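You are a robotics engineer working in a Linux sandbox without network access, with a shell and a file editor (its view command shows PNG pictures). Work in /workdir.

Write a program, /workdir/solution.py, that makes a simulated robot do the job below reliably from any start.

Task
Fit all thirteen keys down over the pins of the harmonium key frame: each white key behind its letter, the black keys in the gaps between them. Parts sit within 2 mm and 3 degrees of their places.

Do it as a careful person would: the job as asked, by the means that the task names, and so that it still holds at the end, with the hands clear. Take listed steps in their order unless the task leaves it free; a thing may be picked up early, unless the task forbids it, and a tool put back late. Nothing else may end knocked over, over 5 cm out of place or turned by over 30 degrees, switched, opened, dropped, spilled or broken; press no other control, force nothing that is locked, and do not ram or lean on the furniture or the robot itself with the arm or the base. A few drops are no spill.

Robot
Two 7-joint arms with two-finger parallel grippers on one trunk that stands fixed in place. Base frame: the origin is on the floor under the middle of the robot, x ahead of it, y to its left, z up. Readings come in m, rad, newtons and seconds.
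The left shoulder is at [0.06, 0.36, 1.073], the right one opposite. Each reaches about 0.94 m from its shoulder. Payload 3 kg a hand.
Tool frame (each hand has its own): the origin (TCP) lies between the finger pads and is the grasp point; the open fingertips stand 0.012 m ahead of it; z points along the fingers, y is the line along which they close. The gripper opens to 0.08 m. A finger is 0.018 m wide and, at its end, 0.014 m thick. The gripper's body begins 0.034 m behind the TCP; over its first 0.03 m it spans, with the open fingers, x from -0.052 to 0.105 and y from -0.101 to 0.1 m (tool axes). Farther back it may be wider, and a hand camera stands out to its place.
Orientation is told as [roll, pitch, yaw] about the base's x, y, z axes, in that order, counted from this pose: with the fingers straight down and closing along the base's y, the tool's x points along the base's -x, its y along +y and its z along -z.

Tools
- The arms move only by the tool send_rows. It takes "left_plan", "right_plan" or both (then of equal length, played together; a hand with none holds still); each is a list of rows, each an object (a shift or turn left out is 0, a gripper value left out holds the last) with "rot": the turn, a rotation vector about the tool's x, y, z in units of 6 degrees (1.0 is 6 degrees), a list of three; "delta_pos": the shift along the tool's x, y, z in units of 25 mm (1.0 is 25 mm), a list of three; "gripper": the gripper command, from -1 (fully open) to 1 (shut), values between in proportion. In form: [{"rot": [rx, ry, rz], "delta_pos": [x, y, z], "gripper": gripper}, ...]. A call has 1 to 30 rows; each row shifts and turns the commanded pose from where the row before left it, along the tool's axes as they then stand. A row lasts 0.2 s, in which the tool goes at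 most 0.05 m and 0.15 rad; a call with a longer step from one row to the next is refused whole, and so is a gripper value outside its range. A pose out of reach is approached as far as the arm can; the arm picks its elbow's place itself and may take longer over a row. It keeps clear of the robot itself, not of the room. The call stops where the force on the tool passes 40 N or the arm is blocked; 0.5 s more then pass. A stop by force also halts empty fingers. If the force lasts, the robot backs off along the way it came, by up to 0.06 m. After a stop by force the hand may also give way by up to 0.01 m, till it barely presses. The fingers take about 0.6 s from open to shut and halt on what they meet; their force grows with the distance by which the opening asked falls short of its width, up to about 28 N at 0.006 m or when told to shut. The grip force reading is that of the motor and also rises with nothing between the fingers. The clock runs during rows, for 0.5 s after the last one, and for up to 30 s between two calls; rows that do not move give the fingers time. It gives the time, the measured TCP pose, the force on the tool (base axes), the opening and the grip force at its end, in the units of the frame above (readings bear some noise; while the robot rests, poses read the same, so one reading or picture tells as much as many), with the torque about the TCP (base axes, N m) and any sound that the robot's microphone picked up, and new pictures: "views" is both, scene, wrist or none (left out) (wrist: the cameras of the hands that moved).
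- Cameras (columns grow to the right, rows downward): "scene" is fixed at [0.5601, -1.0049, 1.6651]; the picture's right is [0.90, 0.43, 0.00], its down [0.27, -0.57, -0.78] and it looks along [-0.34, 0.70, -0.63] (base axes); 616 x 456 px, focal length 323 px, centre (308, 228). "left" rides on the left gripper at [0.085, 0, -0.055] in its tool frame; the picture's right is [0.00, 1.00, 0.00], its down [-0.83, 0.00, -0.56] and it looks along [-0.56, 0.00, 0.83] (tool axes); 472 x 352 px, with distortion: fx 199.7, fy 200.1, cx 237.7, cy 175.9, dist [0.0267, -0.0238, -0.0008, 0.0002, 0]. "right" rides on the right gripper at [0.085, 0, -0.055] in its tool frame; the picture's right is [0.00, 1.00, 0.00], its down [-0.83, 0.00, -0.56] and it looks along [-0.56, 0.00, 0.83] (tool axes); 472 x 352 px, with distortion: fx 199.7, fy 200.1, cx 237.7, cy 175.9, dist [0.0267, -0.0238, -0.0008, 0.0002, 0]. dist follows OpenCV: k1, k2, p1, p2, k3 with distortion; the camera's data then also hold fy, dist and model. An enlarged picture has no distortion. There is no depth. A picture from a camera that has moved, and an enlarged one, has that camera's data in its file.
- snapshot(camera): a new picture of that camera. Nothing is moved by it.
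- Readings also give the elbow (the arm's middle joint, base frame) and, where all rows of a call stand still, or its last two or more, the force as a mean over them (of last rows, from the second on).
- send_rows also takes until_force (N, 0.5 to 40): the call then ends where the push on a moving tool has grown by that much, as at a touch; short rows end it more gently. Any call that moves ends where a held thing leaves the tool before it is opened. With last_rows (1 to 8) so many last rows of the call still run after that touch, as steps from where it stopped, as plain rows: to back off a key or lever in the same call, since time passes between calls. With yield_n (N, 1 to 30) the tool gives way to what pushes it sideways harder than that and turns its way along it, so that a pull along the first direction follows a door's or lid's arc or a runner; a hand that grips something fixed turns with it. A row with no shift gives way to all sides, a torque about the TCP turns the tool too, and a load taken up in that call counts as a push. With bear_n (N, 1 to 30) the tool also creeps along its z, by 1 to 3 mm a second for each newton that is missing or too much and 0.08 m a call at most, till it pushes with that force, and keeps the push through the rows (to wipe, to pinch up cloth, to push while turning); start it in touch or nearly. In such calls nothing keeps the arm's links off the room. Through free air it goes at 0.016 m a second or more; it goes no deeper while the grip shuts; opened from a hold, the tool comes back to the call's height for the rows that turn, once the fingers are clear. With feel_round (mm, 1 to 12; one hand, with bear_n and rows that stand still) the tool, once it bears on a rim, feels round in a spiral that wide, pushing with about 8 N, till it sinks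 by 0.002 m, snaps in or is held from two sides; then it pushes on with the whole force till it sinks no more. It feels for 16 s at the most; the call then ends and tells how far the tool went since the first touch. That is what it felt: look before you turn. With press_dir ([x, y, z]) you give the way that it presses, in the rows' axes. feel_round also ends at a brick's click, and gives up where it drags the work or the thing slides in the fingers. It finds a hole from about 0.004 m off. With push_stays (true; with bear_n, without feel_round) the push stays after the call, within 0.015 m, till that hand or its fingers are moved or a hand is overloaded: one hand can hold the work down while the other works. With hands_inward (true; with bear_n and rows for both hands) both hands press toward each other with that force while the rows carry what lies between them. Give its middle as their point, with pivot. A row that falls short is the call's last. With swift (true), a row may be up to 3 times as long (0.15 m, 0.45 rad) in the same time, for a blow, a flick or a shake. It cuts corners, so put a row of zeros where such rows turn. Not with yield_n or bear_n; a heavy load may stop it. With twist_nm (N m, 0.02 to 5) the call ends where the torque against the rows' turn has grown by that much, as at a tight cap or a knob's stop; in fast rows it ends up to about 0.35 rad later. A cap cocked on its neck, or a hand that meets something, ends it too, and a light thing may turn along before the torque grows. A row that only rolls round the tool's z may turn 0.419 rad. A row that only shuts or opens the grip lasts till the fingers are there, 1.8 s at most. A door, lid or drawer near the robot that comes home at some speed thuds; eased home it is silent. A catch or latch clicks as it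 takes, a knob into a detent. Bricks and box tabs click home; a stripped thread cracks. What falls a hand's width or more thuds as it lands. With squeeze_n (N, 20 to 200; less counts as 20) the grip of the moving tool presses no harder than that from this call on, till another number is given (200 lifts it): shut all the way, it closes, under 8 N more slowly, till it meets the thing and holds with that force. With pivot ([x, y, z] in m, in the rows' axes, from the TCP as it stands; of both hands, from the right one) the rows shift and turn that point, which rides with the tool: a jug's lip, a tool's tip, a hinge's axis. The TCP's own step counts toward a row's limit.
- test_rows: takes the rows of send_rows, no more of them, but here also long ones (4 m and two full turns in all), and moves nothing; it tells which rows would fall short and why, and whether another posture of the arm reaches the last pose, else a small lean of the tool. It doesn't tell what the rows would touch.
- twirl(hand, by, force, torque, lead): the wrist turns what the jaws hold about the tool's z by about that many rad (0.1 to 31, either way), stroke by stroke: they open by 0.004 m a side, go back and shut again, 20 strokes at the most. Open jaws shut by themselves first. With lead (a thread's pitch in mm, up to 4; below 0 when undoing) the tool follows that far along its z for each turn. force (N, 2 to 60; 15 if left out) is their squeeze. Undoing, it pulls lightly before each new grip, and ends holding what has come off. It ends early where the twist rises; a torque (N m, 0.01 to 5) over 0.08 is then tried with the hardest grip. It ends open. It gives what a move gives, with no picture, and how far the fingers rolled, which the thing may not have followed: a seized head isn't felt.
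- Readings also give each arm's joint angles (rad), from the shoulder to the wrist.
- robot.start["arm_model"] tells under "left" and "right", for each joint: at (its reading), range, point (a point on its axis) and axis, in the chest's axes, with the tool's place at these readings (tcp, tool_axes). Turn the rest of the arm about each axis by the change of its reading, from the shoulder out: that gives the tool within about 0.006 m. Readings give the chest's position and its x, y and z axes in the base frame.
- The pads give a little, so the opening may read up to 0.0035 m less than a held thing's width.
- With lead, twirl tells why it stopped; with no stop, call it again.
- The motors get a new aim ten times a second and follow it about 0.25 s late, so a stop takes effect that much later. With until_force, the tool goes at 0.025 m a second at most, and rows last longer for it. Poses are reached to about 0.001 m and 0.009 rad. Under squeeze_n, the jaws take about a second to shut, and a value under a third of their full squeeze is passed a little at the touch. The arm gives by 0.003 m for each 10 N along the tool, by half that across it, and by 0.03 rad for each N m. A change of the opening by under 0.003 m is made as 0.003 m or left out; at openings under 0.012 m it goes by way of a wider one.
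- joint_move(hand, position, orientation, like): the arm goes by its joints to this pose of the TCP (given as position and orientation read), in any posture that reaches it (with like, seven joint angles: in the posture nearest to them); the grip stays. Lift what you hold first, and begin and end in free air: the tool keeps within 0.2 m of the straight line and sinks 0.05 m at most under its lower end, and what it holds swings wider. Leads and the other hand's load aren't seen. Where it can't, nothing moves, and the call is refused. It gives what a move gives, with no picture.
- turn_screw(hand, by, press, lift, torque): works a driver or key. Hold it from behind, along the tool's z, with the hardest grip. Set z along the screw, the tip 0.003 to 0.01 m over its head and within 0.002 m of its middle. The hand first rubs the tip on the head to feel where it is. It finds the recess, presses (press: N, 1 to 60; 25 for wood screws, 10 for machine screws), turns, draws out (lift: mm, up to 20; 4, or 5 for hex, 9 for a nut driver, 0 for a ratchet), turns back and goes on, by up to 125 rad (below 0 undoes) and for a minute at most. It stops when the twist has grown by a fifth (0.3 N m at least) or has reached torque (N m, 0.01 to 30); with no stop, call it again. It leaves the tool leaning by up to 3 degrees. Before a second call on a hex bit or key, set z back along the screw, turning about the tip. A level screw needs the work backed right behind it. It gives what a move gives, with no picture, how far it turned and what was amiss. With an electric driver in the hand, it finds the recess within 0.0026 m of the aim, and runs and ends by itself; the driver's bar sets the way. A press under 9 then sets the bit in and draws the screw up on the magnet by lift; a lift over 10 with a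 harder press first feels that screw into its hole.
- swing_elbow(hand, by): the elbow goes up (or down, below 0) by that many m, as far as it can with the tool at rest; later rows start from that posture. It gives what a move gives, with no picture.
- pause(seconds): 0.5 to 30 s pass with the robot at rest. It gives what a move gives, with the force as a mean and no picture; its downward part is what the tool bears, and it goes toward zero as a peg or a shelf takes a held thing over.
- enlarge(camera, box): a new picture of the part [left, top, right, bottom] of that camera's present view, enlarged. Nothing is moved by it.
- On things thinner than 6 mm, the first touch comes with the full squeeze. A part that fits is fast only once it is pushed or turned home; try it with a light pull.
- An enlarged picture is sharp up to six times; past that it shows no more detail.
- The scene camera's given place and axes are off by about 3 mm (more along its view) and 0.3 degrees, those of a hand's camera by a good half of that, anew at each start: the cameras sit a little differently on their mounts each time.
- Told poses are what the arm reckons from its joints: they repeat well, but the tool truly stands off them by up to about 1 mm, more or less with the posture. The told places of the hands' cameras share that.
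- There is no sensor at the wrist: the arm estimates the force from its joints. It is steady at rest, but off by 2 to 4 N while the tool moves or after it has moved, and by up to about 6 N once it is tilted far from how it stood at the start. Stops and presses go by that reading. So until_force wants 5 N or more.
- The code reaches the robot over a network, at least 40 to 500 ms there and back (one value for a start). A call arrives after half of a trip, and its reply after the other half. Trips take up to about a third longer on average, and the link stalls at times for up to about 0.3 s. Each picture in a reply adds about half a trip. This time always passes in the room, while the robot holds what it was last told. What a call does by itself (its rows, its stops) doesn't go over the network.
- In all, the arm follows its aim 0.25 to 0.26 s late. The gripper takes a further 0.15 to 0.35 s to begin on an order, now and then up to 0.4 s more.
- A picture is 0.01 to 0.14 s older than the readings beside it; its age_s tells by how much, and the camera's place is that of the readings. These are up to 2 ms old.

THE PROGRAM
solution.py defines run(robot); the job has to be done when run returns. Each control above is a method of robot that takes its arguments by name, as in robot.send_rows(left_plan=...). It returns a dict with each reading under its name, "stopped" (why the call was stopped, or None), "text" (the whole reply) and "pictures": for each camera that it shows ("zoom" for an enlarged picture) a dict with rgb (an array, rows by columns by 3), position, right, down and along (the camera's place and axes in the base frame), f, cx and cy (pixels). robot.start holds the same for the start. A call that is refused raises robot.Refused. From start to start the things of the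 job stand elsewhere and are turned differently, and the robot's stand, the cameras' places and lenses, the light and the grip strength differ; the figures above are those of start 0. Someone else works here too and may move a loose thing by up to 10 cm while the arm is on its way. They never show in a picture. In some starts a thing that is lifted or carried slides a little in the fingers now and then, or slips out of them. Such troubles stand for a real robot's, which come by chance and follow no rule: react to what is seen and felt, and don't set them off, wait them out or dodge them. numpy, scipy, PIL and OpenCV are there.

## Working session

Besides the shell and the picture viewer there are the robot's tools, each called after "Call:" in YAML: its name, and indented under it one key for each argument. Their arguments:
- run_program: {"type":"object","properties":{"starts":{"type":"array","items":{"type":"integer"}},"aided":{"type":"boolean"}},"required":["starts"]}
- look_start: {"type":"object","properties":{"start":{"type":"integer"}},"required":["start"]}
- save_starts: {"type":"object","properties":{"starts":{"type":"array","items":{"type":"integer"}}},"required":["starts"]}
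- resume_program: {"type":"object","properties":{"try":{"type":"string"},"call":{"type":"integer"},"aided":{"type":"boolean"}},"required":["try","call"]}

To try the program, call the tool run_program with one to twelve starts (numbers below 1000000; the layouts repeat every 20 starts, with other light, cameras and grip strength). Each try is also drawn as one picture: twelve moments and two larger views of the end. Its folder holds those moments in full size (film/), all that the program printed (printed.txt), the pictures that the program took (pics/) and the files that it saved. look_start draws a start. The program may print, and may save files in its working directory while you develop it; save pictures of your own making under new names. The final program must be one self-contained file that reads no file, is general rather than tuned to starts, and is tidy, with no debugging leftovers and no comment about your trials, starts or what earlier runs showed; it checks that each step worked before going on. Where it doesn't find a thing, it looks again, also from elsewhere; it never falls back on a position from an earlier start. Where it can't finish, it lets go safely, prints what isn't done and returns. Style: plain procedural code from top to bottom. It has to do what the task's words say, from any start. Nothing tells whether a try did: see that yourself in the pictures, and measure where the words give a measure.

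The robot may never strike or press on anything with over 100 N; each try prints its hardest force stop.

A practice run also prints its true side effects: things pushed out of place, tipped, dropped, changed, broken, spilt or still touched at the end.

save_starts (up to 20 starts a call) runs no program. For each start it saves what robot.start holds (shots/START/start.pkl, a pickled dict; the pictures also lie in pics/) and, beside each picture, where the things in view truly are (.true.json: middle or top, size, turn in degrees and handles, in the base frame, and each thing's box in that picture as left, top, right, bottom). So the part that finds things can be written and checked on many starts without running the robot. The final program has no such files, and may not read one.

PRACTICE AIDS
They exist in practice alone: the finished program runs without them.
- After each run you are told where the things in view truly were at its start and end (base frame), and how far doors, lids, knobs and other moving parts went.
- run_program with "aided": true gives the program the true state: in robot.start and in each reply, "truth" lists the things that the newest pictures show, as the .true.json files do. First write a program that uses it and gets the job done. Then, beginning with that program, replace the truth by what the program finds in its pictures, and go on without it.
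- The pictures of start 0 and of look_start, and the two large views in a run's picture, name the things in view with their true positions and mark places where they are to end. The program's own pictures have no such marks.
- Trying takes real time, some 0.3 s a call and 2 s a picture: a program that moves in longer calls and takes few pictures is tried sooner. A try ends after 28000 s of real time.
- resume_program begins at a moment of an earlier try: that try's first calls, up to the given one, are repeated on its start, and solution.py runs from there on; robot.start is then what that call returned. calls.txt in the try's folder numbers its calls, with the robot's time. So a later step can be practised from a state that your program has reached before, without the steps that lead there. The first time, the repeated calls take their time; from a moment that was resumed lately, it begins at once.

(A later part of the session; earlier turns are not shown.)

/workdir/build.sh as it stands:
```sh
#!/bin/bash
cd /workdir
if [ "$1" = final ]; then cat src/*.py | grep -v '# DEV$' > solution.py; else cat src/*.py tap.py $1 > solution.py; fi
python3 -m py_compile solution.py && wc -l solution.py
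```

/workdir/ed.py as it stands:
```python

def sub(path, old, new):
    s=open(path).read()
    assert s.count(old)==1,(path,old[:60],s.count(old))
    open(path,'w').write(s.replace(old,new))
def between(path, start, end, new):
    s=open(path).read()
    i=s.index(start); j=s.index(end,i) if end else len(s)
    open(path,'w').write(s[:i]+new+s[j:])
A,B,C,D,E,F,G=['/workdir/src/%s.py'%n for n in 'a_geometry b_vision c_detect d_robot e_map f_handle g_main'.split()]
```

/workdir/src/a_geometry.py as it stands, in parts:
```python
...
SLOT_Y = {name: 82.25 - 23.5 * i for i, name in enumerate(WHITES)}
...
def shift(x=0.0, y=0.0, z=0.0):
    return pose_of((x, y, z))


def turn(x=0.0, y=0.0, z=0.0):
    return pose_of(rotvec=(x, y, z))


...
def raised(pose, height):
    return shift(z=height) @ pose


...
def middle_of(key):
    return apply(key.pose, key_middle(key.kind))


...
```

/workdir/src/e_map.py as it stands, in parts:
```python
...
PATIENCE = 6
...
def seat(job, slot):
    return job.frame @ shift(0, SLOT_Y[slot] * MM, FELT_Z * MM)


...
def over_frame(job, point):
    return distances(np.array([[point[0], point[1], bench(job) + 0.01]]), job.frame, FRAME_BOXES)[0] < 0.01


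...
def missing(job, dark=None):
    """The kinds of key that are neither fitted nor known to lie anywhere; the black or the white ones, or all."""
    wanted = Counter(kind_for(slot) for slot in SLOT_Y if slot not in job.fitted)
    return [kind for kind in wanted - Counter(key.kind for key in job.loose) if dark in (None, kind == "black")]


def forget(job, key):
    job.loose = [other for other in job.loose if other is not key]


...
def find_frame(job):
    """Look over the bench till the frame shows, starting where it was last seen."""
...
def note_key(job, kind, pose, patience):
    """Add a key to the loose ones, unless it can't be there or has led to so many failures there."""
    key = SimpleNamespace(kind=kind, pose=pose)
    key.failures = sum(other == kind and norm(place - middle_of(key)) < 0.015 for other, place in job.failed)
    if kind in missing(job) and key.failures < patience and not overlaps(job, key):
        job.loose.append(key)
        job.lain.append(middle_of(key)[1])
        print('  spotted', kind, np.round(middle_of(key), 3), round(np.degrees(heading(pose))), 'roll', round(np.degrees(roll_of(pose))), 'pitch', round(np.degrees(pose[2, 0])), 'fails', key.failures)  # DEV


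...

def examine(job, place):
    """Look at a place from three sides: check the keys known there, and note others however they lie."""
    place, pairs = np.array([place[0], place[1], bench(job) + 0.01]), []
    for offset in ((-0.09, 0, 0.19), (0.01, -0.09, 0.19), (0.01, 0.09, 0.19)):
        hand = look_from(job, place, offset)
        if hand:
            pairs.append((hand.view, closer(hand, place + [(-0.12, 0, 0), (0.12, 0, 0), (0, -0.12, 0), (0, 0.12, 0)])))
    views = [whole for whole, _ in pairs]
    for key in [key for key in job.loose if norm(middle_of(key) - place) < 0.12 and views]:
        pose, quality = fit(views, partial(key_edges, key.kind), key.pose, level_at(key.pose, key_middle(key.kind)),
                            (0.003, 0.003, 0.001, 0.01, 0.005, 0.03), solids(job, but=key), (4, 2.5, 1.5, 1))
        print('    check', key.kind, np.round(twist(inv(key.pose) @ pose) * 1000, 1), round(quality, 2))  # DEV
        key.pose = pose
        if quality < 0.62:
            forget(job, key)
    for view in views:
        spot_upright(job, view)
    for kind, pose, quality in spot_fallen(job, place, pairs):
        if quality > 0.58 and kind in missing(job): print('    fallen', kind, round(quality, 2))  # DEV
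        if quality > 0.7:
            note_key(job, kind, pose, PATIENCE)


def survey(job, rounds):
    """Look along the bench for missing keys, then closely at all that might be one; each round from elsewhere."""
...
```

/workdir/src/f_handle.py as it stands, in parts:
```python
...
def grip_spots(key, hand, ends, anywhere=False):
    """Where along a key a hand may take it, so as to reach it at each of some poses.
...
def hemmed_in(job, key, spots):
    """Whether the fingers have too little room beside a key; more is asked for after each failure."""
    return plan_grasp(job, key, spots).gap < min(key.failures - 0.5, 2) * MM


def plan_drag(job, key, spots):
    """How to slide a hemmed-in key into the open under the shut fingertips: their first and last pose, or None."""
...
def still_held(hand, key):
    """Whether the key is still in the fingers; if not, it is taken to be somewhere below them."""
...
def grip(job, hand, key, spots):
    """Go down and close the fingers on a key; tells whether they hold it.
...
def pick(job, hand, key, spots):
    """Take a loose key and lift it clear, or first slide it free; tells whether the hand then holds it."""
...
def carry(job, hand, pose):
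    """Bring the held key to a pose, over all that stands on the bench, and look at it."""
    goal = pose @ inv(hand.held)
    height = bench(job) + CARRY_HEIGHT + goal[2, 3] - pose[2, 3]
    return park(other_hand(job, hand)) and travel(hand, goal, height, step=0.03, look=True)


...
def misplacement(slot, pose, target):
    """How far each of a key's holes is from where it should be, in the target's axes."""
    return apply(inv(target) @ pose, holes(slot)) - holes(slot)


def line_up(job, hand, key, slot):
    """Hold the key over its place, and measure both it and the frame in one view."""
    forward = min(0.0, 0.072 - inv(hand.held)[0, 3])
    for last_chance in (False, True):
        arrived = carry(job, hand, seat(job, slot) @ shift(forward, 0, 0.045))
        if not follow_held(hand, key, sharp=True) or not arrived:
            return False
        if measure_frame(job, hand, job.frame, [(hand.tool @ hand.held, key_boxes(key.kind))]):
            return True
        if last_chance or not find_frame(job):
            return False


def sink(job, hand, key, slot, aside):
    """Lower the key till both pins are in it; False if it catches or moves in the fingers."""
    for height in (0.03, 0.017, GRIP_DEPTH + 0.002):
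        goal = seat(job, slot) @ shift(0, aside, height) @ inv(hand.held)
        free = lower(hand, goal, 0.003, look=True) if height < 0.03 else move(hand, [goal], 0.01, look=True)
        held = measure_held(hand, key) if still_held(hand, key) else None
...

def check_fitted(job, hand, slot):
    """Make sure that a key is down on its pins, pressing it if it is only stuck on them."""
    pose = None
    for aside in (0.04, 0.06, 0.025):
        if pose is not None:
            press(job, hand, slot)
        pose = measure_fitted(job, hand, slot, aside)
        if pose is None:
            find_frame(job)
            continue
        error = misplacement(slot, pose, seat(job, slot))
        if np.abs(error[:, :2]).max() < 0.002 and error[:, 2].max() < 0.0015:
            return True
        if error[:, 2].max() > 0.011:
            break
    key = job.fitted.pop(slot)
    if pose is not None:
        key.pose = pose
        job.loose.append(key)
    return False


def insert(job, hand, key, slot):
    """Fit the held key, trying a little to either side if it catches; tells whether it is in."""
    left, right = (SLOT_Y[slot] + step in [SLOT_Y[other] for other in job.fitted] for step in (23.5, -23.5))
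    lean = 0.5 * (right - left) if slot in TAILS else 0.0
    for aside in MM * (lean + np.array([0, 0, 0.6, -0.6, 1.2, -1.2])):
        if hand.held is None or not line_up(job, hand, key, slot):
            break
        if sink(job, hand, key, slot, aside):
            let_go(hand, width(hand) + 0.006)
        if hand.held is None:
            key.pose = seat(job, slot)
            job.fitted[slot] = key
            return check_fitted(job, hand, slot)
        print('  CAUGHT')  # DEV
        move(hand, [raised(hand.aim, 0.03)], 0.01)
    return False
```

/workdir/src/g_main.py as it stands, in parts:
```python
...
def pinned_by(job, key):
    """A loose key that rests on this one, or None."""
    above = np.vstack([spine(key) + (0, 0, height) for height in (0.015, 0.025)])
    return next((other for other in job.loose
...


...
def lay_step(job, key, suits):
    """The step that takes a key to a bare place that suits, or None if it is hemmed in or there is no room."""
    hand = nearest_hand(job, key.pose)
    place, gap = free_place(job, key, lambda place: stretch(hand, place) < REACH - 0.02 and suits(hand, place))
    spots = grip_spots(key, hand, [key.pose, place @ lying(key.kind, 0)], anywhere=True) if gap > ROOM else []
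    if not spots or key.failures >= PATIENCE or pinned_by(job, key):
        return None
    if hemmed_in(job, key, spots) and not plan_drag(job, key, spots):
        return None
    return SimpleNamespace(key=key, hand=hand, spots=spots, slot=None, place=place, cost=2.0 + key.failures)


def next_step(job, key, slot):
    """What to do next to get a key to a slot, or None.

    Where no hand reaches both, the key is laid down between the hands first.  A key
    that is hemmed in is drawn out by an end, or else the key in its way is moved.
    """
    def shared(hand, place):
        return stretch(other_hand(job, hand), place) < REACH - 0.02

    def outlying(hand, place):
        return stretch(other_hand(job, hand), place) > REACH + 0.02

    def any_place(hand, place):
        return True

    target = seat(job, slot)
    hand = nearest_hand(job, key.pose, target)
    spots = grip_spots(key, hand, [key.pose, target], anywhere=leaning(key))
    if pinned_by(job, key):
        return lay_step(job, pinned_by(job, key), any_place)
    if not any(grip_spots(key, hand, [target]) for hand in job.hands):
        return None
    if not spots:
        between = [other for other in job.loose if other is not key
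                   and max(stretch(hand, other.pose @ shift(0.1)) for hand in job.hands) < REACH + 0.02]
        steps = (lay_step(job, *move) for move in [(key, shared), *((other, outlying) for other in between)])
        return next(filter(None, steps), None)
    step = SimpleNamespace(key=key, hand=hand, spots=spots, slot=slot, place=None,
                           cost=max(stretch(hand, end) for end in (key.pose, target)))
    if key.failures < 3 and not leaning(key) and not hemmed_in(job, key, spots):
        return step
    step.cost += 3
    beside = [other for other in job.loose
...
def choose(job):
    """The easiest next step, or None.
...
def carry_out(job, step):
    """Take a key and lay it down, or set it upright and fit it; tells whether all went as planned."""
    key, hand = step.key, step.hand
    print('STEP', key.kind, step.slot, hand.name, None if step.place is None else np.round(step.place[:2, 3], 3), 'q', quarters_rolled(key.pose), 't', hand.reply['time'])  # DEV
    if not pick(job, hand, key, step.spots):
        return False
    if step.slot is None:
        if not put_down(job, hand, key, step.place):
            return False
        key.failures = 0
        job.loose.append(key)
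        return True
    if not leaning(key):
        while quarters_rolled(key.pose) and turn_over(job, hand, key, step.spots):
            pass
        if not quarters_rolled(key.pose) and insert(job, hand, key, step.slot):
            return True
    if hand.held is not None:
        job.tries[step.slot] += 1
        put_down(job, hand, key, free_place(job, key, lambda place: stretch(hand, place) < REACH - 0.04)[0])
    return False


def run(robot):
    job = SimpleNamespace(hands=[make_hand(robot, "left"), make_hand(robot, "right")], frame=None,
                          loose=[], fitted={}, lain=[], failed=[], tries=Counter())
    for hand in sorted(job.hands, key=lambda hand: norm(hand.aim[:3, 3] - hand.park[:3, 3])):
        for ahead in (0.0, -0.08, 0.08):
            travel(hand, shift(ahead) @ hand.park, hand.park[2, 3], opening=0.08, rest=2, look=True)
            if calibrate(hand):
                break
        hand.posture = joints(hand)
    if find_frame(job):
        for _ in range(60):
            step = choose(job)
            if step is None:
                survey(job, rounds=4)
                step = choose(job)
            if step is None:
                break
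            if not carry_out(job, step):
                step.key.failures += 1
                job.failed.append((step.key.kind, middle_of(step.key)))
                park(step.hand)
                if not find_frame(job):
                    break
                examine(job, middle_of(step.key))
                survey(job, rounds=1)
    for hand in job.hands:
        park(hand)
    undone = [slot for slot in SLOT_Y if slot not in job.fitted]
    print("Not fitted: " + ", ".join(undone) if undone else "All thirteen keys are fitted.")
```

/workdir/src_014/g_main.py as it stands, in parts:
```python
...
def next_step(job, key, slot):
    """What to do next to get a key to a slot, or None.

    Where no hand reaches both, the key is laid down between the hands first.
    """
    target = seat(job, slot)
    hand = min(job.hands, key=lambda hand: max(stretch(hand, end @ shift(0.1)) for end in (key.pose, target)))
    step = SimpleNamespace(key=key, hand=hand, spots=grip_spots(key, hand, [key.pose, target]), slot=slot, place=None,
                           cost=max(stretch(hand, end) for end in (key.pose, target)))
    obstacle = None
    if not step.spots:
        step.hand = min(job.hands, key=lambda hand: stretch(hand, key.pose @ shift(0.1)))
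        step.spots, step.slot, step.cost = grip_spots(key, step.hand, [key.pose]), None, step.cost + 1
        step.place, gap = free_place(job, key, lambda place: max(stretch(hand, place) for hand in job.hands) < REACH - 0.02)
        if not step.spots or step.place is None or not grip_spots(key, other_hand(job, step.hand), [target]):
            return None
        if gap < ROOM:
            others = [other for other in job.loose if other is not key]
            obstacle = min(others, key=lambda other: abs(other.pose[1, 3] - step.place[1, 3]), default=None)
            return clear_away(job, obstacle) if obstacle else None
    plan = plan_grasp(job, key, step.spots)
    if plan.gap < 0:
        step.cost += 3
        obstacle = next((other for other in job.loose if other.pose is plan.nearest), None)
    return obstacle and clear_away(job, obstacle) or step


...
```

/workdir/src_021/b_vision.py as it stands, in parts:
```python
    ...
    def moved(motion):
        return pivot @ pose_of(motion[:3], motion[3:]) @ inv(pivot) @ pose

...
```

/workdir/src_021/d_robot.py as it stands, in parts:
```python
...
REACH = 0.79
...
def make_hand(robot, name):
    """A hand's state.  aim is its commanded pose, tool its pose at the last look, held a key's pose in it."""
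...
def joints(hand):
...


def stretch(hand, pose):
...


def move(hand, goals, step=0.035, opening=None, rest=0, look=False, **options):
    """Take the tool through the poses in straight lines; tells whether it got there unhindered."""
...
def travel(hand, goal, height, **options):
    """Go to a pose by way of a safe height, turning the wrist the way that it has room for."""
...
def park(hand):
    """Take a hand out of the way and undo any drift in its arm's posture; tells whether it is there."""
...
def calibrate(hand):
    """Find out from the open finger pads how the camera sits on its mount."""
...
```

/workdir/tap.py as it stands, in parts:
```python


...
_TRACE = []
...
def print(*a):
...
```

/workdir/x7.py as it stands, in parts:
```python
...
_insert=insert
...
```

View /workdir/v/a.png

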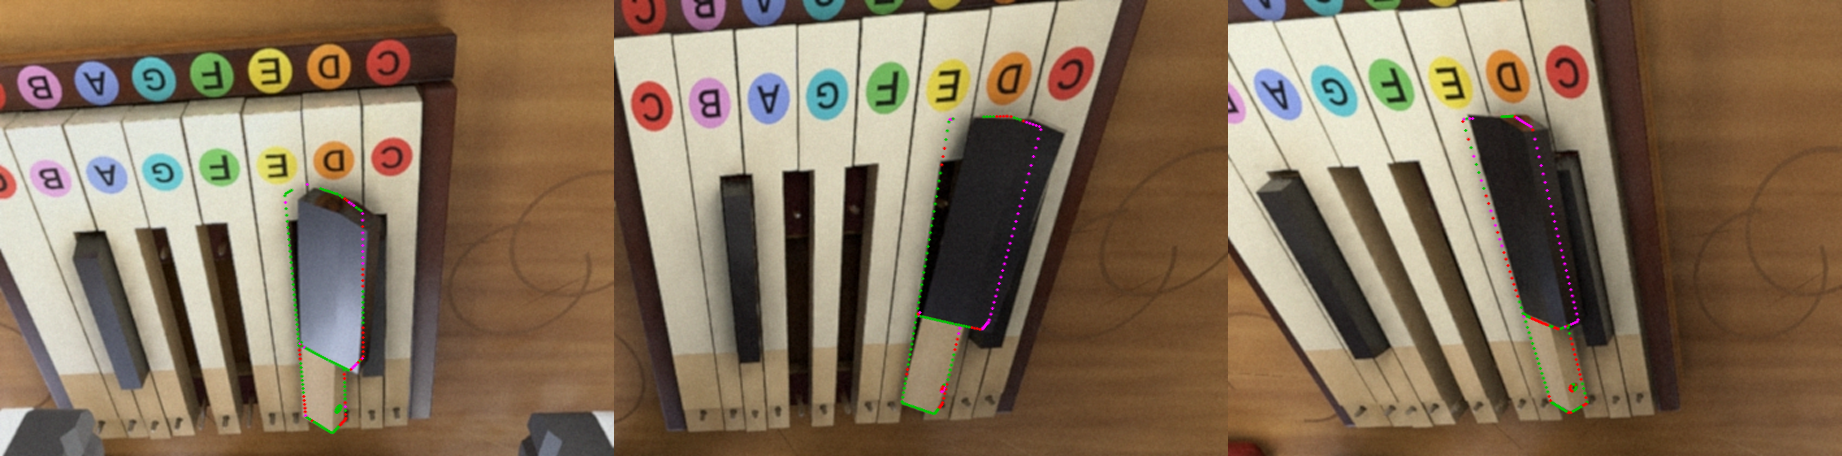

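```bash
cd /workdir && python3 - <<'E'
exec(open('ed.py').read())
sub(E,'''    key = SimpleNamespace(kind=kind, pose=pose)
    key.failures''','''    key = SimpleNamespace(kind=kind, pose=pose, moves=0)
    key.failures''')
sub(E,'''def examine(job, place):
    """Look at a place from three sides: check the keys known there, and note others however they lie."""
''','''def examine(job, place, least_quality=0.7):
    """Look at a place from three sides: check the keys known there, and note others however they lie."""
''')
sub(E,'''        if quality > 0.7:
            note_key''','''        if quality > least_quality:
            note_key''')
sub(E,'if quality > 0.58 and kind in missing(job): print','if quality > 0.55 and kind in missing(job): print')
sub(F,'''def check_fitted(job, hand, slot):
    """Make sure that a key is down on its pins, pressing it if it is only stuck on them."""
    pose = None
''','''def on_its_pins(job, slot, pose, rise):
    error = misplacement(slot, pose, seat(job, slot))
    return np.abs(error[:, :2]).max() < 0.002 + rise / 10 and error[:, 2].max() < rise


def check_fitted(job, hand, key, slot):
    """Make sure that a key is down on its pins, pressing it if it is only stuck on them."""
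    forget(job, key)
    job.fitted[slot], key.pose, pose = key, seat(job, slot), None
''')
sub(F,'''            find_frame(job)
            continue
        error = misplacement(slot, pose, seat(job, slot))
        if np.abs(error[:, :2]).max() < 0.002 and error[:, 2].max() < 0.0015:
            return True
        if error[:, 2].max() > 0.011:
            break
    key = job.fitted.pop(slot)
''','''            find_frame(job)
        elif on_its_pins(job, slot, pose, 0.0015):
            return True
        elif not on_its_pins(job, slot, pose, 0.011):
            break
    del job.fitted[slot]
''')
sub(F,'''            key.pose = seat(job, slot)
            job.fitted[slot] = key
            return check_fitted(job, hand, slot)
''','''            return check_fitted(job, hand, key, slot)
''')
sub(F,'''    return np.abs(error[:, :2]).max() < 0.002 + rise / 10 and error[:, 2].max() < rise
''','''    return np.abs(error[:, :2]).max() < max(0.002, rise / 3) and error[:, 2].max() < rise
''')
sub(G,'''    """The step that takes a key to a bare place that suits, or None if it is hemmed in or there is no room."""
''','''    """The step that takes a key to a bare place that suits, or None if it is hemmed in or there is no such place."""
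''')
sub(G,'''    if not spots or key.failures >= PATIENCE or pinned_by(job, key):
        return None
    if hemmed_in(job, key, spots) and not plan_drag(job, key, spots):
        return None
    return SimpleNamespace(key=key, hand=hand, spots=spots, slot=None, place=place, cost=2.0 + key.failures)
''','''    trouble = key.failures + key.moves
    if not spots or trouble >= PATIENCE or norm(place[:2, 3] - middle_of(key)[:2]) < 0.015 or pinned_by(job, key):
        return None
    if hemmed_in(job, key, spots) and not plan_drag(job, key, spots):
        return None
    return SimpleNamespace(key=key, hand=hand, spots=spots, slot=None, place=place, cost=2.0 + trouble)
''')
sub(G,'''    Where no hand reaches both, the key is laid down between the hands first.  A key
    that is hemmed in is drawn out by an end, or else the key in its way is moved.
''','''    Where no hand reaches both, the key is laid down between the hands first.  A key
    that is hemmed in is drawn out by an end, or else the key in its way is moved.
    One that has dropped onto its pins is only checked: that step has no spots to grip.
''')
sub(G,'''    if not any(grip_spots(key, hand, [target]) for hand in job.hands):
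''','''    if on_its_pins(job, slot, key.pose, 0.011) and key.failures < 2:
        return SimpleNamespace(key=key, hand=hand, spots=[], slot=slot, place=None, cost=0.0)
    if not any(grip_spots(key, hand, [target]) for hand in job.hands):
''')
sub(G,'''                   and max(stretch(hand, other.pose @ shift(0.1)) for hand in job.hands) < REACH + 0.02]''',
'''                   and max(stretch(hand, shift(*middle_of(other))) for hand in job.hands) < REACH + 0.02]''')
sub(G,'''    if not pick(job, hand, key, step.spots):
''','''    if not step.spots:
        return check_fitted(job, hand, key, step.slot)
    if not pick(job, hand, key, step.spots):
''')
sub(G,'''        key.failures = 0
''','''        key.failures, key.moves = 0, key.moves + 1
''')
between(G,'def run(robot):',None,'''def take_stock(job, step):
    """After a step that failed, find the frame and the keys anew; tells whether the frame was found."""
    place = middle_of(step.key)
    step.key.failures += 1
    job.failed.append((step.key.kind, place))
    park(step.hand)
    if not find_frame(job):
        return False
    examine(job, place)
    survey(job, rounds=1)
    if step.key.kind in missing(job) and over_frame(job, place):
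        examine(job, place + (0.02, 0, 0), least_quality=0.55)
    return True


def run(robot):
    job = SimpleNamespace(hands=[make_hand(robot, "left"), make_hand(robot, "right")], frame=None,
                          loose=[], fitted={}, lain=[], failed=[], tries=Counter())
    for hand in sorted(job.hands, key=lambda hand: norm(hand.aim[:3, 3] - hand.park[:3, 3])):
        for ahead in (0.0, -0.08, 0.08):
            travel(hand, shift(ahead) @ hand.park, hand.park[2, 3], opening=0.08, rest=2, look=True)
            if calibrate(hand):
                break
        hand.posture = joints(hand)
    for _ in range(60 if find_frame(job) else 0):
        step = choose(job)
        if step is None:
            survey(job, rounds=4)
            step = choose(job)
        if step is None or not (carry_out(job, step) or take_stock(job, step)):
            break
    for hand in job.hands:
        park(hand)
    undone = [slot for slot in SLOT_Y if slot not in job.fitted]
    print("Not fitted: " + ", ".join(undone) if undone else "All thirteen keys are fitted.")
''')
E
cat x4.py; sed -n '/^def on_its_pins/,/^def insert/p' src/f_handle.py
```

```text
_pick=pick; _rng=[None]; _n=[0]
def pick(job, hand, key, spots):
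    if _rng[0] is None: _rng[0]=np.random.default_rng(int(job.frame[0,3]*1e6))
    rng=_rng[0]
    if not _pick(job,hand,key,spots): return False
    if _n[0]<7 and rng.random()<0.5 and key.kind!='D':
        _n[0]+=1; a=hand.aim
        g=shift(rng.uniform(-.01,.01),rng.uniform(-0.015,.015),rng.uniform(-0.01,.02))@a@turn(z=rng.uniform(-.2,.2))@turn(x=rng.uniform(-.35,.35))
        move(hand,[g]); move(hand,[g],opening=0.05,rest=5); move(hand,[a],opening=0.0,rest=5)
        print('FORCED DROP'); still_held(hand,key); return False
    return True
def on_its_pins(job, slot, pose, rise):
    error = misplacement(slot, pose, seat(job, slot))
    return np.abs(error[:, :2]).max() < max(0.002, rise / 3) and error[:, 2].max() < rise


def check_fitted(job, hand, key, slot):
    """Make sure that a key is down on its pins, pressing it if it is only stuck on them."""
    forget(job, key)
    job.fitted[slot], key.pose, pose = key, seat(job, slot), None
    for aside in (0.04, 0.06, 0.025):
        if pose is not None:
            press(job, hand, slot)
        pose = measure_fitted(job, hand, slot, aside)
        if pose is None:
            find_frame(job)
        elif on_its_pins(job, slot, pose, 0.0015):
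            return True
        elif not on_its_pins(job, slot, pose, 0.011):
            break
    del job.fitted[slot]
    if pose is not None:
        key.pose = pose
        job.loose.append(key)
    return False


def insert(job, hand, key, slot):
```

```bash
cd /workdir && python3 - <<'E'
exec(open('ed.py').read())
sub(G,'''stretch(hand, shift(*middle_of(other)))''','''stretch(hand, other.pose @ shift(0.1))''')
E
cat > x8.py <<'E'
_pick=pick; _rng=[None]; _n=[0,0,0,0]
def pick(job, hand, key, spots):
    if _rng[0] is None:
        _rng[0]=np.random.default_rng(int(job.frame[0,3]*1e6)); _n[3]=int(_rng[0].integers(1,14))
    rng=_rng[0]
    if not _pick(job,hand,key,spots): return False
    if _n[0]<3 and rng.random()<0.3 and key.kind!='D' and not over_frame(job,hand.aim[:3,3]):
        _n[0]+=1; a=hand.aim
        g=shift(rng.uniform(-.01,.01),rng.uniform(-0.01,.01),rng.uniform(-0.01,.01))@a@turn(z=rng.uniform(-.15,.15))@turn(x=rng.uniform(-.3,.3))
        move(hand,[g]); move(hand,[g],opening=0.05,rest=5); move(hand,[a],opening=0.0,rest=5)
        print('FORCED DROP lift'); still_held(hand,key); return False
    return True
_line_up=line_up; _insert=insert
def insert(job,hand,key,slot):
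    _n[1]+=1; _n[2]=1
    return _insert(job,hand,key,slot)
def line_up(job, hand, key, slot):
    rng=_rng[0]; first=_n[2]; _n[2]=0
    if first and _n[1]==_n[3]:
        goal=seat(job,slot)@shift(rng.uniform(-.02,.005),rng.uniform(-.004,.004),.048)@turn(z=rng.uniform(-.05,.05))
        if rng.uniform()<0.6:
            now=hand.aim@hand.held; f=rng.uniform(0.3,1); goal[:2,3]=now[:2,3]+f*(goal[:2,3]-now[:2,3])
        carry(job,hand,goal)
        a=hand.aim; move(hand,[a],opening=0.04,rest=4); move(hand,[raised(a,.03)]); move(hand,[hand.aim],opening=0.0,rest=4)
        print('FORCED DROP late'); still_held(hand,key); return False
    return _line_up(job,hand,key,slot)
_LIMIT=1500
E
./build.sh x8.py; rm -rf src_022; cp -r src src_022; rm -rf runs/00* runs/01[0-8]*
```

```text
1491 solution.py
```

Call:
run_program:
  starts: [112,122,123,125,139,130,131,134]
  aided: true

```text
start 112: the program ran to its end; ended at 1258 s after 479 calls; force stops 0; side effects: none; picture: runs/024_start112/film.png
truly, at the start (base frame, m): harmonium key frame middle [0.719, -0.05, 0.826], turned -90.0 degrees; white low c key middle [0.726, -0.298, 0.81], turned -90.0 degrees; black key middle [0.743, 0.149, 0.816], turned -85.0 degrees; white d key middle [0.719, -0.454, 0.81], turned -95.0 degrees; black key middle [0.66, -0.25, 0.816], turned -78.0 degrees; white e key middle [0.714, 0.284, 0.81], turned -92.0 degrees; white f key middle [0.82, 0.395, 0.81], turned -86.0 degrees; black key middle [0.696, 0.339, 0.816], turned -85.0 degrees; white g key middle [0.784, 0.103, 0.81], turned -88.0 degrees; black key middle [0.735, -0.391, 0.816], turned -93.0 degrees; white a key middle [0.714, -0.2, 0.81], turned -90.0 degrees; black key middle [0.746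, 0.247, 0.816], turned -90.0 degrees; white b key middle [0.728, -0.346, 0.81], turned -88.0 degrees; white high c key middle [0.753, 0.208, 0.81], turned -94.0 degrees; typewriter stop key middle [0.982, 0.258, 0.848], slid to -0.0 (shut 0.0, open 0.012); music box lid middle [0.967, -0.005, 0.882], turned to -0.0 degrees (shut 0.0, open 100.0)
truly, at the end (base frame, m): harmonium key frame middle [0.719, -0.05, 0.826], turned -90.0 degrees; white low c key middle [0.727, 0.032, 0.837], turned -90.0 degrees; black key middle [0.753, 0.023, 0.843], turned -90.0 degrees; white d key middle [0.727, 0.009, 0.837], turned -90.0 degrees; black key middle [0.752, -0.101, 0.843], turned -90.0 degrees; white e key middle [0.727, -0.015, 0.837], turned -90.0 degrees; white f key middle [0.727, -0.038, 0.837], turned -90.0 degrees; black key middle [0.752, -0.046, 0.843], turned -90.0 degrees; white g key middle [0.727, -0.062, 0.837], turned -90.0 degrees; black key middle [0.752, -0.074, 0.843], turned -90.0 degrees; white a key middle [0.727, -0.085, 0.837], turned -90.0 degrees; black key middle [0.753, -0.006, 0.843], turned -90.0 degrees; white b key middle [0.727, -0.109, 0.837], turned -90.0 degrees; white high c key middle [0.727, -0.133, 0.837], turned -90.0 degrees
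truly, parts that move: typewriter stop key slides from 0 (shut) to 12 (open) mm: -0 at the start, -0 to -0 on the way, -0 at the end; music box lid turns from 0 (shut) to 100 (open) degrees: -0 at the start, -0 to -0 on the way, -0 at the end; lighter trigger slides from 0 (shut) to 3 (open) mm: -0 at the start, -0 to -0 on the way, -0 at the end; typewriter comma key slides from 0 (shut) to 12 (open) mm: -0 at the start, -0 to -0 on the way, -0 at the end; typewriter space bar slides from 0 (shut) to 10 (open) mm: -0 at the start, -0 to -0 on the way, -0 at the end; typewriter M key slides from 0 (shut) to 12 (open) mm: -0 at the start, -0 to -0 on the way, -0 at the end; music box crank turns from 0 (shut) to 360 (open) degrees: -0 at the start, -0 to -0 on the way, -0 at the end; typewriter B key slides from 0 (shut) to 12 (open) mm: -0 at the start, -0 to -0 on the way, -0 at the end

start 122: the program ran to its end; ended at 1299 s after 537 calls; force stops 0; side effects: none; picture: runs/024_start122/film.png
truly, at the start (base frame, m): harmonium key frame middle [0.721, -0.149, 0.826], turned -90.0 degrees; white low c key middle [0.693, -0.4, 0.81], turned -86.0 degrees; black key middle [0.75, 0.049, 0.816], turned -90.0 degrees; white d key middle [0.705, -0.554, 0.81], turned -87.0 degrees; black key middle [0.711, -0.343, 0.816], turned -87.0 degrees; white e key middle [0.736, 0.205, 0.81], turned -91.0 degrees; white f key middle [0.697, 0.309, 0.81], turned 84.0 degrees; black key middle [0.818, 0.245, 0.816], turned -88.0 degrees; white g key middle [0.775, 0.009, 0.81], turned -86.0 degrees; black key middle [0.759, -0.493, 0.816], turned -91.0 degrees; white a key middle [0.704, -0.293, 0.81], turned -90.0 degrees; black key middle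 [0.77, 0.145, 0.816], turned -70.0 degrees; white b key middle [0.73, -0.452, 0.81], turned -87.0 degrees; white high c key middle [0.719, 0.087, 0.81], turned -91.0 degrees; music box lid middle [0.967, -0.105, 0.882], turned to -0.0 degrees (shut 0.0, open 100.0)
truly, at the end (base frame, m): harmonium key frame middle [0.721, -0.149, 0.826], turned -90.0 degrees; white low c key middle [0.729, -0.066, 0.837], turned -90.0 degrees; black key middle [0.754, -0.075, 0.843], turned -90.0 degrees; white d key middle [0.729, -0.09, 0.837], turned -90.0 degrees; black key middle [0.754, -0.172, 0.843], turned -90.0 degrees; white e key middle [0.729, -0.114, 0.837], turned -90.0 degrees; white f key middle [0.729, -0.137, 0.837], turned -90.0 degrees; black key middle [0.754, -0.145, 0.843], turned -90.0 degrees; white g key middle [0.728, -0.16, 0.837], turned -90.0 degrees; black key middle [0.754, -0.2, 0.843], turned -90.0 degrees; white a key middle [0.729, -0.184, 0.837], turned -90.0 degrees; black key middle [0.754, -0.104, 0.843], turned -90.0 degrees; white b key middle [0.728, -0.208, 0.837], turned -90.0 degrees; white high c key middle [0.728, -0.231, 0.837], turned -90.0 degrees
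truly, parts that move: music box lid turns from 0 (shut) to 100 (open) degrees: -0 at the start, -0 to -0 on the way, -0 at the end; lighter trigger slides from 0 (shut) to 3 (open) mm: -0 at the start, -0 to -0 on the way, -0 at the end; typewriter stop key slides from 0 (shut) to 12 (open) mm: -0 at the start, -0 to -0 on the way, -0 at the end; typewriter comma key slides from 0 (shut) to 12 (open) mm: -0 at the start, -0 to -0 on the way, -0 at the end; typewriter space bar slides from 0 (shut) to 10 (open) mm: -0 at the start, -0 to -0 on the way, -0 at the end; typewriter M key slides from 0 (shut) to 12 (open) mm: -0 at the start, -0 to -0 on the way, -0 at the end; music box crank turns from 0 (shut) to 360 (open) degrees: -0 at the start, -0 to -0 on the way, -0 at the end; typewriter V key slides from 0 (shut) to 12 (open) mm: -0 at the start, -0 to -0 on the way, -0 at the end

start 123: the program ran to its end; ended at 1088 s after 449 calls; force stops 0; side effects: none; picture: runs/024_start123/film.png
truly, at the start (base frame, m): harmonium key frame middle [0.686, 0.054, 0.826], turned -87.0 degrees; white low c key middle [0.663, -0.188, 0.81], turned -89.0 degrees; black key middle [0.701, 0.249, 0.816], turned -90.0 degrees; white d key middle [0.667, -0.345, 0.81], turned -95.0 degrees; black key middle [0.677, -0.138, 0.816], turned -90.0 degrees; white e key middle [0.757, 0.392, 0.81], turned -97.0 degrees; white f key middle [0.664, 0.499, 0.81], turned -99.0 degrees; black key middle [0.635, 0.448, 0.816], turned -93.0 degrees; white g key middle [0.643, 0.209, 0.81], turned -93.0 degrees; black key middle [0.698, -0.301, 0.816], turned -90.0 degrees; white a key middle [0.667, -0.104, 0.81], turned -90.0 degrees; black key middle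 [0.75, 0.337, 0.816], turned -89.0 degrees; white b key middle [0.656, -0.254, 0.81], turned -91.0 degrees; white high c key middle [0.719, 0.29, 0.81], turned -87.0 degrees; music box lid middle [0.917, 0.095, 0.882], turned to -0.0 degrees (shut 0.0, open 100.0); lighter trigger middle [0.825, -0.252, 0.83], slid to -0.0 (shut 0.0, open 0.003)
truly, at the end (base frame, m): harmonium key frame middle [0.686, 0.054, 0.826], turned -87.0 degrees; white low c key middle [0.689, 0.137, 0.837], turned -87.0 degrees; black key middle [0.715, 0.129, 0.843], turned -86.0 degrees; white d key middle [0.691, 0.113, 0.837], turned -87.0 degrees; black key middle [0.722, 0.005, 0.843], turned -86.0 degrees; white e key middle [0.692, 0.09, 0.837], turned -87.0 degrees; white f key middle [0.693, 0.066, 0.837], turned -86.0 degrees; black key middle [0.719, 0.059, 0.843], turned -87.0 degrees; white g key middle [0.695, 0.043, 0.837], turned -86.0 degrees; black key middle [0.721, 0.032, 0.843], turned -86.0 degrees; white a key middle [0.696, 0.019, 0.837], turned -87.0 degrees; black key middle [0.717, 0.1, 0.843], turned -87.0 degrees; white b key middle [0.698, -0.004, 0.837], turned -87.0 degrees; white high c key middle [0.699, -0.027, 0.837], turned -86.0 degrees
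truly, parts that move: music box lid turns from 0 (shut) to 100 (open) degrees: -0 at the start, -0 to -0 on the way, -0 at the end; lighter trigger slides from 0 (shut) to 3 (open) mm: -0 at the start, -0 to -0 on the way, -0 at the end; typewriter stop key slides from 0 (shut) to 12 (open) mm: -0 at the start, -0 to -0 on the way, -0 at the end; typewriter comma key slides from 0 (shut) to 12 (open) mm: -0 at the start, -0 to -0 on the way, -0 at the end; typewriter space bar slides from 0 (shut) to 10 (open) mm: -0 at the start, -0 to -0 on the way, -0 at the end; typewriter M key slides from 0 (shut) to 12 (open) mm: -0 at the start, -0 to -0 on the way, -0 at the end; typewriter X key slides from 0 (shut) to 12 (open) mm: -0 at the start, -0 to -0 on the way, -0 at the end; music box crank turns from 0 (shut) to 360 (open) degrees: -0 at the start, -0 to -0 on the way, -0 at the end

start 125: the program ran to its end; ended at 986 s after 415 calls; force stops 0; side effects: none; picture: runs/024_start125/film.png
truly, at the start (base frame, m): harmonium key frame middle [0.708, -0.09, 0.826], turned -92.0 degrees; white low c key middle [0.735, -0.357, 0.81], turned -91.0 degrees; black key middle [0.803, 0.099, 0.816], turned -87.0 degrees; white d key middle [0.724, -0.513, 0.81], turned -88.0 degrees; black key middle [0.74, -0.294, 0.816], turned -91.0 degrees; white e key middle [0.688, 0.251, 0.81], turned -93.0 degrees; white f key middle [0.748, 0.367, 0.81], turned -107.0 degrees; black key middle [0.745, 0.294, 0.816], turned -90.0 degrees; white g key middle [0.726, 0.051, 0.81], turned -90.0 degrees; black key middle [0.756, -0.455, 0.816], turned -74.0 degrees; white a key middle [0.716, -0.252, 0.81], turned -93.0 degrees; black key middle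 [0.769, 0.192, 0.816], turned -91.0 degrees; white b key middle [0.719, -0.398, 0.81], turned -90.0 degrees; white high c key middle [0.704, 0.138, 0.81], turned -90.0 degrees
truly, at the end (base frame, m): harmonium key frame middle [0.708, -0.09, 0.826], turned -92.0 degrees; white low c key middle [0.719, -0.008, 0.837], turned -92.0 degrees; black key middle [0.743, -0.017, 0.843], turned -92.0 degrees; white d key middle [0.718, -0.032, 0.837], turned -92.0 degrees; black key middle [0.74, -0.142, 0.843], turned -92.0 degrees; white e key middle [0.717, -0.055, 0.837], turned -92.0 degrees; white f key middle [0.716, -0.079, 0.837], turned -92.0 degrees; black key middle [0.742, -0.087, 0.843], turned -91.0 degrees; white g key middle [0.715, -0.102, 0.837], turned -92.0 degrees; black key middle [0.741, -0.114, 0.843], turned -92.0 degrees; white a key middle [0.714, -0.126, 0.837], turned -92.0 degrees; black key middle [0.742, -0.046, 0.843], turned -92.0 degrees; white b key middle [0.714, -0.149, 0.837], turned -92.0 degrees; white high c key middle [0.714, -0.172, 0.837], turned -92.0 degrees
truly, parts that move: music box lid turns from 0 (shut) to 100 (open) degrees: -0 at the start, -0 to -0 on the way, -0 at the end; lighter trigger slides from 0 (shut) to 3 (open) mm: -0 at the start, -0 to -0 on the way, -0 at the end; typewriter stop key slides from 0 (shut) to 12 (open) mm: -0 at the start, -0 to -0 on the way, -0 at the end; typewriter comma key slides from 0 (shut) to 12 (open) mm: -0 at the start, -0 to -0 on the way, -0 at the end; typewriter space bar slides from 0 (shut) to 10 (open) mm: -0 at the start, -0 to -0 on the way, -0 at the end; typewriter M key slides from 0 (shut) to 12 (open) mm: -0 at the start, -0 to -0 on the way, -0 at the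 end; music box crank turns from 0 (shut) to 360 (open) degrees: -0 at the start, -0 to -0 on the way, -0 at the end; typewriter C key slides from 0 (shut) to 12 (open) mm: -0 at the start, -0 to -0 on the way, -0 at the end

start 139: the program ran to its end; ended at 1413 s after 551 calls; force stops 0; side effects: none; picture: runs/024_start139/film.png
truly, at the start (base frame, m): harmonium key frame middle [0.679, -0.152, 0.826], turned -94.0 degrees; white low c key middle [0.692, -0.414, 0.81], turned -89.0 degrees; black key middle [0.682, 0.046, 0.816], turned -88.0 degrees; white d key middle [0.692, -0.549, 0.81], turned -95.0 degrees; black key middle [0.723, -0.362, 0.816], turned -100.0 degrees; white e key middle [0.717, 0.189, 0.81], turned -90.0 degrees; white f key middle [0.735, 0.289, 0.81], turned -89.0 degrees; black key middle [0.673, 0.247, 0.816], turned -95.0 degrees; white g key middle [0.74, 0.008, 0.81], turned -91.0 degrees; black key middle [0.701, -0.503, 0.816], turned -93.0 degrees; white a key middle [0.668, -0.316, 0.81], turned -90.0 degrees; black key middle [0.696, 0.147, 0.816], turned -90.0 degrees; white b key middle [0.637, -0.465, 0.81], turned -91.0 degrees; white high c key middle [0.65, 0.105, 0.81], turned -86.0 degrees; lighter trigger middle [0.825, -0.452, 0.83], slid to -0.0 (shut 0.0, open 0.003)
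truly, at the end (base frame, m): harmonium key frame middle [0.679, -0.152, 0.826], turned -94.0 degrees; white low c key middle [0.693, -0.07, 0.837], turned -94.0 degrees; black key middle [0.717, -0.081, 0.843], turned -94.0 degrees; white d key middle [0.691, -0.093, 0.837], turned -94.0 degrees; black key middle [0.707, -0.205, 0.843], turned -94.0 degrees; white e key middle [0.69, -0.117, 0.837], turned -94.0 degrees; white f key middle [0.687, -0.141, 0.837], turned -94.0 degrees; black key middle [0.804, -0.189, 0.851], turned -90.0 degrees; white g key middle [0.686, -0.164, 0.837], turned -94.0 degrees; black key middle [0.71, -0.178, 0.843], turned -94.0 degrees; white a key middle [0.684, -0.187, 0.837], turned -95.0 degrees; black key middle [0.715, -0.11, 0.843], turned -94.0 degrees; white b key middle [0.682, -0.211, 0.837], turned -94.0 degrees; white high c key middle [0.68, -0.234, 0.837], turned -94.0 degrees; lighter trigger middle [0.825, -0.452, 0.83], slid to -0.0 (shut 0.0, open 0.003)
truly, parts that move: lighter trigger slides from 0 (shut) to 3 (open) mm: -0 at the start, -0 to -0 on the way, -0 at the end; music box lid turns from 0 (shut) to 100 (open) degrees: -0 at the start, -0 to -0 on the way, -0 at the end; typewriter stop key slides from 0 (shut) to 12 (open) mm: -0 at the start, -0 to -0 on the way, -0 at the end; typewriter comma key slides from 0 (shut) to 12 (open) mm: -0 at the start, -0 to -0 on the way, -0 at the end; typewriter space bar slides from 0 (shut) to 10 (open) mm: -0 at the start, -0 to -0 on the way, -0 at the end; typewriter M key slides from 0 (shut) to 12 (open) mm: -0 at the start, -0 to -0 on the way, -0 at the end; music box crank turns from 0 (shut) to 360 (open) degrees: -0 at the start, -0 to -0 on the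 way, -0 at the end; typewriter V key slides from 0 (shut) to 12 (open) mm: -0 at the start, -0 to -0 on the way, -0 at the end

start 130: the program ran to its end; ended at 1028 s after 430 calls; force stops 0; side effects: none; picture: runs/024_start130/film.png
truly, at the start (base frame, m): harmonium key frame middle [0.683, 0.045, 0.826], turned -88.0 degrees; white low c key middle [0.66, -0.196, 0.81], turned -87.0 degrees; black key middle [0.732, 0.238, 0.816], turned -97.0 degrees; white d key middle [0.655, -0.347, 0.81], turned -84.0 degrees; black key middle [0.691, -0.157, 0.816], turned -90.0 degrees; white e key middle [0.775, 0.404, 0.81], turned -86.0 degrees; white f key middle [0.727, 0.53, 0.81], turned -108.0 degrees; black key middle [0.726, 0.462, 0.816], turned -93.0 degrees; white g key middle [0.654, 0.193, 0.81], turned -92.0 degrees; black key middle [0.715, -0.302, 0.816], turned -90.0 degrees; white a key middle [0.682, -0.107, 0.81], turned -89.0 degrees; black key middle [0.731, 0.338, 0.816], turned -81.0 degrees; white b key middle [0.643, -0.246, 0.81], turned -93.0 degrees; white high c key middle [0.683, 0.283, 0.81], turned -90.0 degrees; music box lid middle [0.917, 0.095, 0.882], turned to -0.0 degrees (shut 0.0, open 100.0); lighter trigger middle [0.825, -0.252, 0.83], slid to -0.0 (shut 0.0, open 0.003)
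truly, at the end (base frame, m): harmonium key frame middle [0.683, 0.045, 0.826], turned -88.0 degrees; white low c key middle [0.688, 0.128, 0.837], turned -88.0 degrees; black key middle [0.713, 0.12, 0.843], turned -88.0 degrees; white d key middle [0.689, 0.104, 0.837], turned -88.0 degrees; black key middle [0.718, 0.023, 0.843], turned -88.0 degrees; white e key middle [0.69, 0.081, 0.837], turned -88.0 degrees; white f key middle [0.69, 0.057, 0.837], turned -88.0 degrees; black key middle [0.716, 0.05, 0.843], turned -88.0 degrees; white g key middle [0.692, 0.034, 0.837], turned -88.0 degrees; black key middle [0.718, -0.004, 0.843], turned -88.0 degrees; white a key middle [0.693, 0.011, 0.837], turned -88.0 degrees; black key middle [0.715, 0.091, 0.843], turned -88.0 degrees; white b key middle [0.694, -0.013, 0.837], turned -88.0 degrees; white high c key middle [0.694, -0.037, 0.837], turned -88.0 degrees
truly, parts that move: music box lid turns from 0 (shut) to 100 (open) degrees: -0 at the start, -0 to -0 on the way, -0 at the end; lighter trigger slides from 0 (shut) to 3 (open) mm: -0 at the start, -0 to -0 on the way, -0 at the end; typewriter stop key slides from 0 (shut) to 12 (open) mm: -0 at the start, -0 to -0 on the way, -0 at the end; typewriter space bar slides from 0 (shut) to 10 (open) mm: -0 at the start, -0 to -0 on the way, -0 at the end; typewriter M key slides from 0 (shut) to 12 (open) mm: -0 at the start, -0 to -0 on the way, -0 at the end; typewriter comma key slides from 0 (shut) to 12 (open) mm: -0 at the start, -0 to -0 on the way, -0 at the end; music box crank turns from 0 (shut) to 360 (open) degrees: -0 at the start, -0 to -0 on the way, -0 at the end; typewriter C key slides from 0 (shut) to 12 (open) mm: -0 at the start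, -0 to -0 on the way, -0 at the end

start 131: the program ran to its end; ended at 1182 s after 472 calls; force stops 0; side effects: none; picture: runs/024_start131/film.png
truly, at the start (base frame, m): harmonium key frame middle [0.675, -0.103, 0.826], turned -88.0 degrees; white low c key middle [0.695, -0.348, 0.81], turned -89.0 degrees; black key middle [0.69, 0.105, 0.816], turned -93.0 degrees; white d key middle [0.643, -0.532, 0.81], turned -80.0 degrees; black key middle [0.693, -0.295, 0.816], turned -101.0 degrees; white e key middle [0.637, 0.235, 0.81], turned -92.0 degrees; white f key middle [0.74, 0.361, 0.81], turned -109.0 degrees; black key middle [0.654, 0.281, 0.816], turned -96.0 degrees; white g key middle [0.701, 0.058, 0.81], turned -87.0 degrees; black key middle [0.701, -0.456, 0.816], turned -93.0 degrees; white a key middle [0.702, -0.246, 0.81], turned -92.0 degrees; black key middle [0.696, 0.197, 0.816], turned -90.0 degrees; white b key middle [0.639, -0.402, 0.81], turned -93.0 degrees; white high c key middle [0.658, 0.154, 0.81], turned -84.0 degrees; music box lid middle [0.917, -0.055, 0.882], turned to -0.0 degrees (shut 0.0, open 100.0); walnut music box middle [0.92, -0.055, 0.837], turned -90.0 degrees
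truly, at the end (base frame, m): harmonium key frame middle [0.675, -0.103, 0.826], turned -88.0 degrees; white low c key middle [0.68, -0.02, 0.837], turned -88.0 degrees; black key middle [0.705, -0.028, 0.843], turned -88.0 degrees; white d key middle [0.681, -0.044, 0.837], turned -88.0 degrees; black key middle [0.709, -0.125, 0.843], turned -88.0 degrees; white e key middle [0.682, -0.067, 0.837], turned -88.0 degrees; white f key middle [0.682, -0.09, 0.837], turned -88.0 degrees; black key middle [0.707, -0.098, 0.843], turned -88.0 degrees; white g key middle [0.683, -0.114, 0.837], turned -88.0 degrees; black key middle [0.71, -0.152, 0.843], turned -88.0 degrees; white a key middle [0.684, -0.138, 0.837], turned -88.0 degrees; black key middle [0.706, -0.057, 0.843], turned -88.0 degrees; white b key middle [0.685, -0.161, 0.837], turned -88.0 degrees; white high c key middle [0.685, -0.185, 0.837], turned -88.0 degrees
truly, parts that move: music box lid turns from 0 (shut) to 100 (open) degrees: -0 at the start, -0 to -0 on the way, -0 at the end; lighter trigger slides from 0 (shut) to 3 (open) mm: -0 at the start, -0 to -0 on the way, -0 at the end; typewriter stop key slides from 0 (shut) to 12 (open) mm: -0 at the start, -0 to -0 on the way, -0 at the end; typewriter space bar slides from 0 (shut) to 10 (open) mm: -0 at the start, -0 to -0 on the way, -0 at the end; typewriter M key slides from 0 (shut) to 12 (open) mm: -0 at the start, -0 to -0 on the way, -0 at the end; music box crank turns from 0 (shut) to 360 (open) degrees: -0 at the start, -0 to -0 on the way, -0 at the end; typewriter comma key slides from 0 (shut) to 12 (open) mm: -0 at the start, -0 to -0 on the way, -0 at the end; typewriter C key slides from 0 (shut) to 12 (open) mm: -0 at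 the start, -0 to -0 on the way, -0 at the end

start 134: the program ran to its end; ended at 892 s after 394 calls; force stops 0; side effects: none; picture: runs/024_start134/film.png
truly, at the start (base frame, m): harmonium key frame middle [0.689, -0.006, 0.826], turned -90.0 degrees; white low c key middle [0.676, -0.248, 0.81], turned -90.0 degrees; black key middle [0.747, 0.211, 0.816], turned -96.0 degrees; white d key middle [0.669, -0.403, 0.81], turned -84.0 degrees; black key middle [0.713, -0.189, 0.816], turned -96.0 degrees; white e key middle [0.676, 0.346, 0.81], turned -89.0 degrees; white f key middle [0.684, 0.457, 0.81], turned -83.0 degrees; black key middle [0.684, 0.396, 0.816], turned -103.0 degrees; white g key middle [0.746, 0.151, 0.81], turned -91.0 degrees; black key middle [0.684, -0.352, 0.816], turned -89.0 degrees; white a key middle [0.666, -0.145, 0.81], turned -89.0 degrees; black key middle [0.682, 0.308, 0.816], turned 89.0 degrees; white b key middle [0.644, -0.304, 0.81], turned -97.0 degrees; white high c key middle [0.662, 0.264, 0.81], turned -93.0 degrees; music box lid middle [0.917, 0.045, 0.882], turned to -0.0 degrees (shut 0.0, open 100.0); lighter trigger middle [0.825, -0.302, 0.83], slid to -0.0 (shut 0.0, open 0.003)
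truly, at the end (base frame, m): harmonium key frame middle [0.689, -0.006, 0.826], turned -90.0 degrees; white low c key middle [0.696, 0.076, 0.837], turned -90.0 degrees; black key middle [0.721, 0.068, 0.843], turned -90.0 degrees; white d key middle [0.696, 0.053, 0.837], turned -90.0 degrees; black key middle [0.722, -0.056, 0.843], turned -90.0 degrees; white e key middle [0.696, 0.029, 0.837], turned -90.0 degrees; white f key middle [0.697, 0.006, 0.837], turned -90.0 degrees; black key middle [0.722, 0.039, 0.843], turned -90.0 degrees; white g key middle [0.697, -0.018, 0.837], turned -89.0 degrees; black key middle [0.722, -0.029, 0.843], turned -90.0 degrees; white a key middle [0.696, -0.041, 0.837], turned -90.0 degrees; black key middle [0.722, -0.002, 0.843], turned -90.0 degrees; white b key middle [0.697, -0.065, 0.837], turned -90.0 degrees; white high c key middle [0.698, -0.088, 0.837], turned -89.0 degrees
truly, parts that move: music box lid turns from 0 (shut) to 100 (open) degrees: -0 at the start, -0 to -0 on the way, -0 at the end; lighter trigger slides from 0 (shut) to 3 (open) mm: -0 at the start, -0 to -0 on the way, -0 at the end; typewriter stop key slides from 0 (shut) to 12 (open) mm: -0 at the start, -0 to -0 on the way, -0 at the end; typewriter space bar slides from 0 (shut) to 10 (open) mm: -0 at the start, -0 to -0 on the way, -0 at the end; typewriter M key slides from 0 (shut) to 12 (open) mm: -0 at the start, -0 to -0 on the way, -0 at the end; music box crank turns from 0 (shut) to 360 (open) degrees: -0 at the start, -0 to -0 on the way, -0 at the end; typewriter C key slides from 0 (shut) to 12 (open) mm: -0 at the start, -0 to -0 on the way, -0 at the end; typewriter comma key slides from 0 (shut) to 12 (open) mm: -0 at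 the start, -0 to -0 on the way, -0 at the end
```

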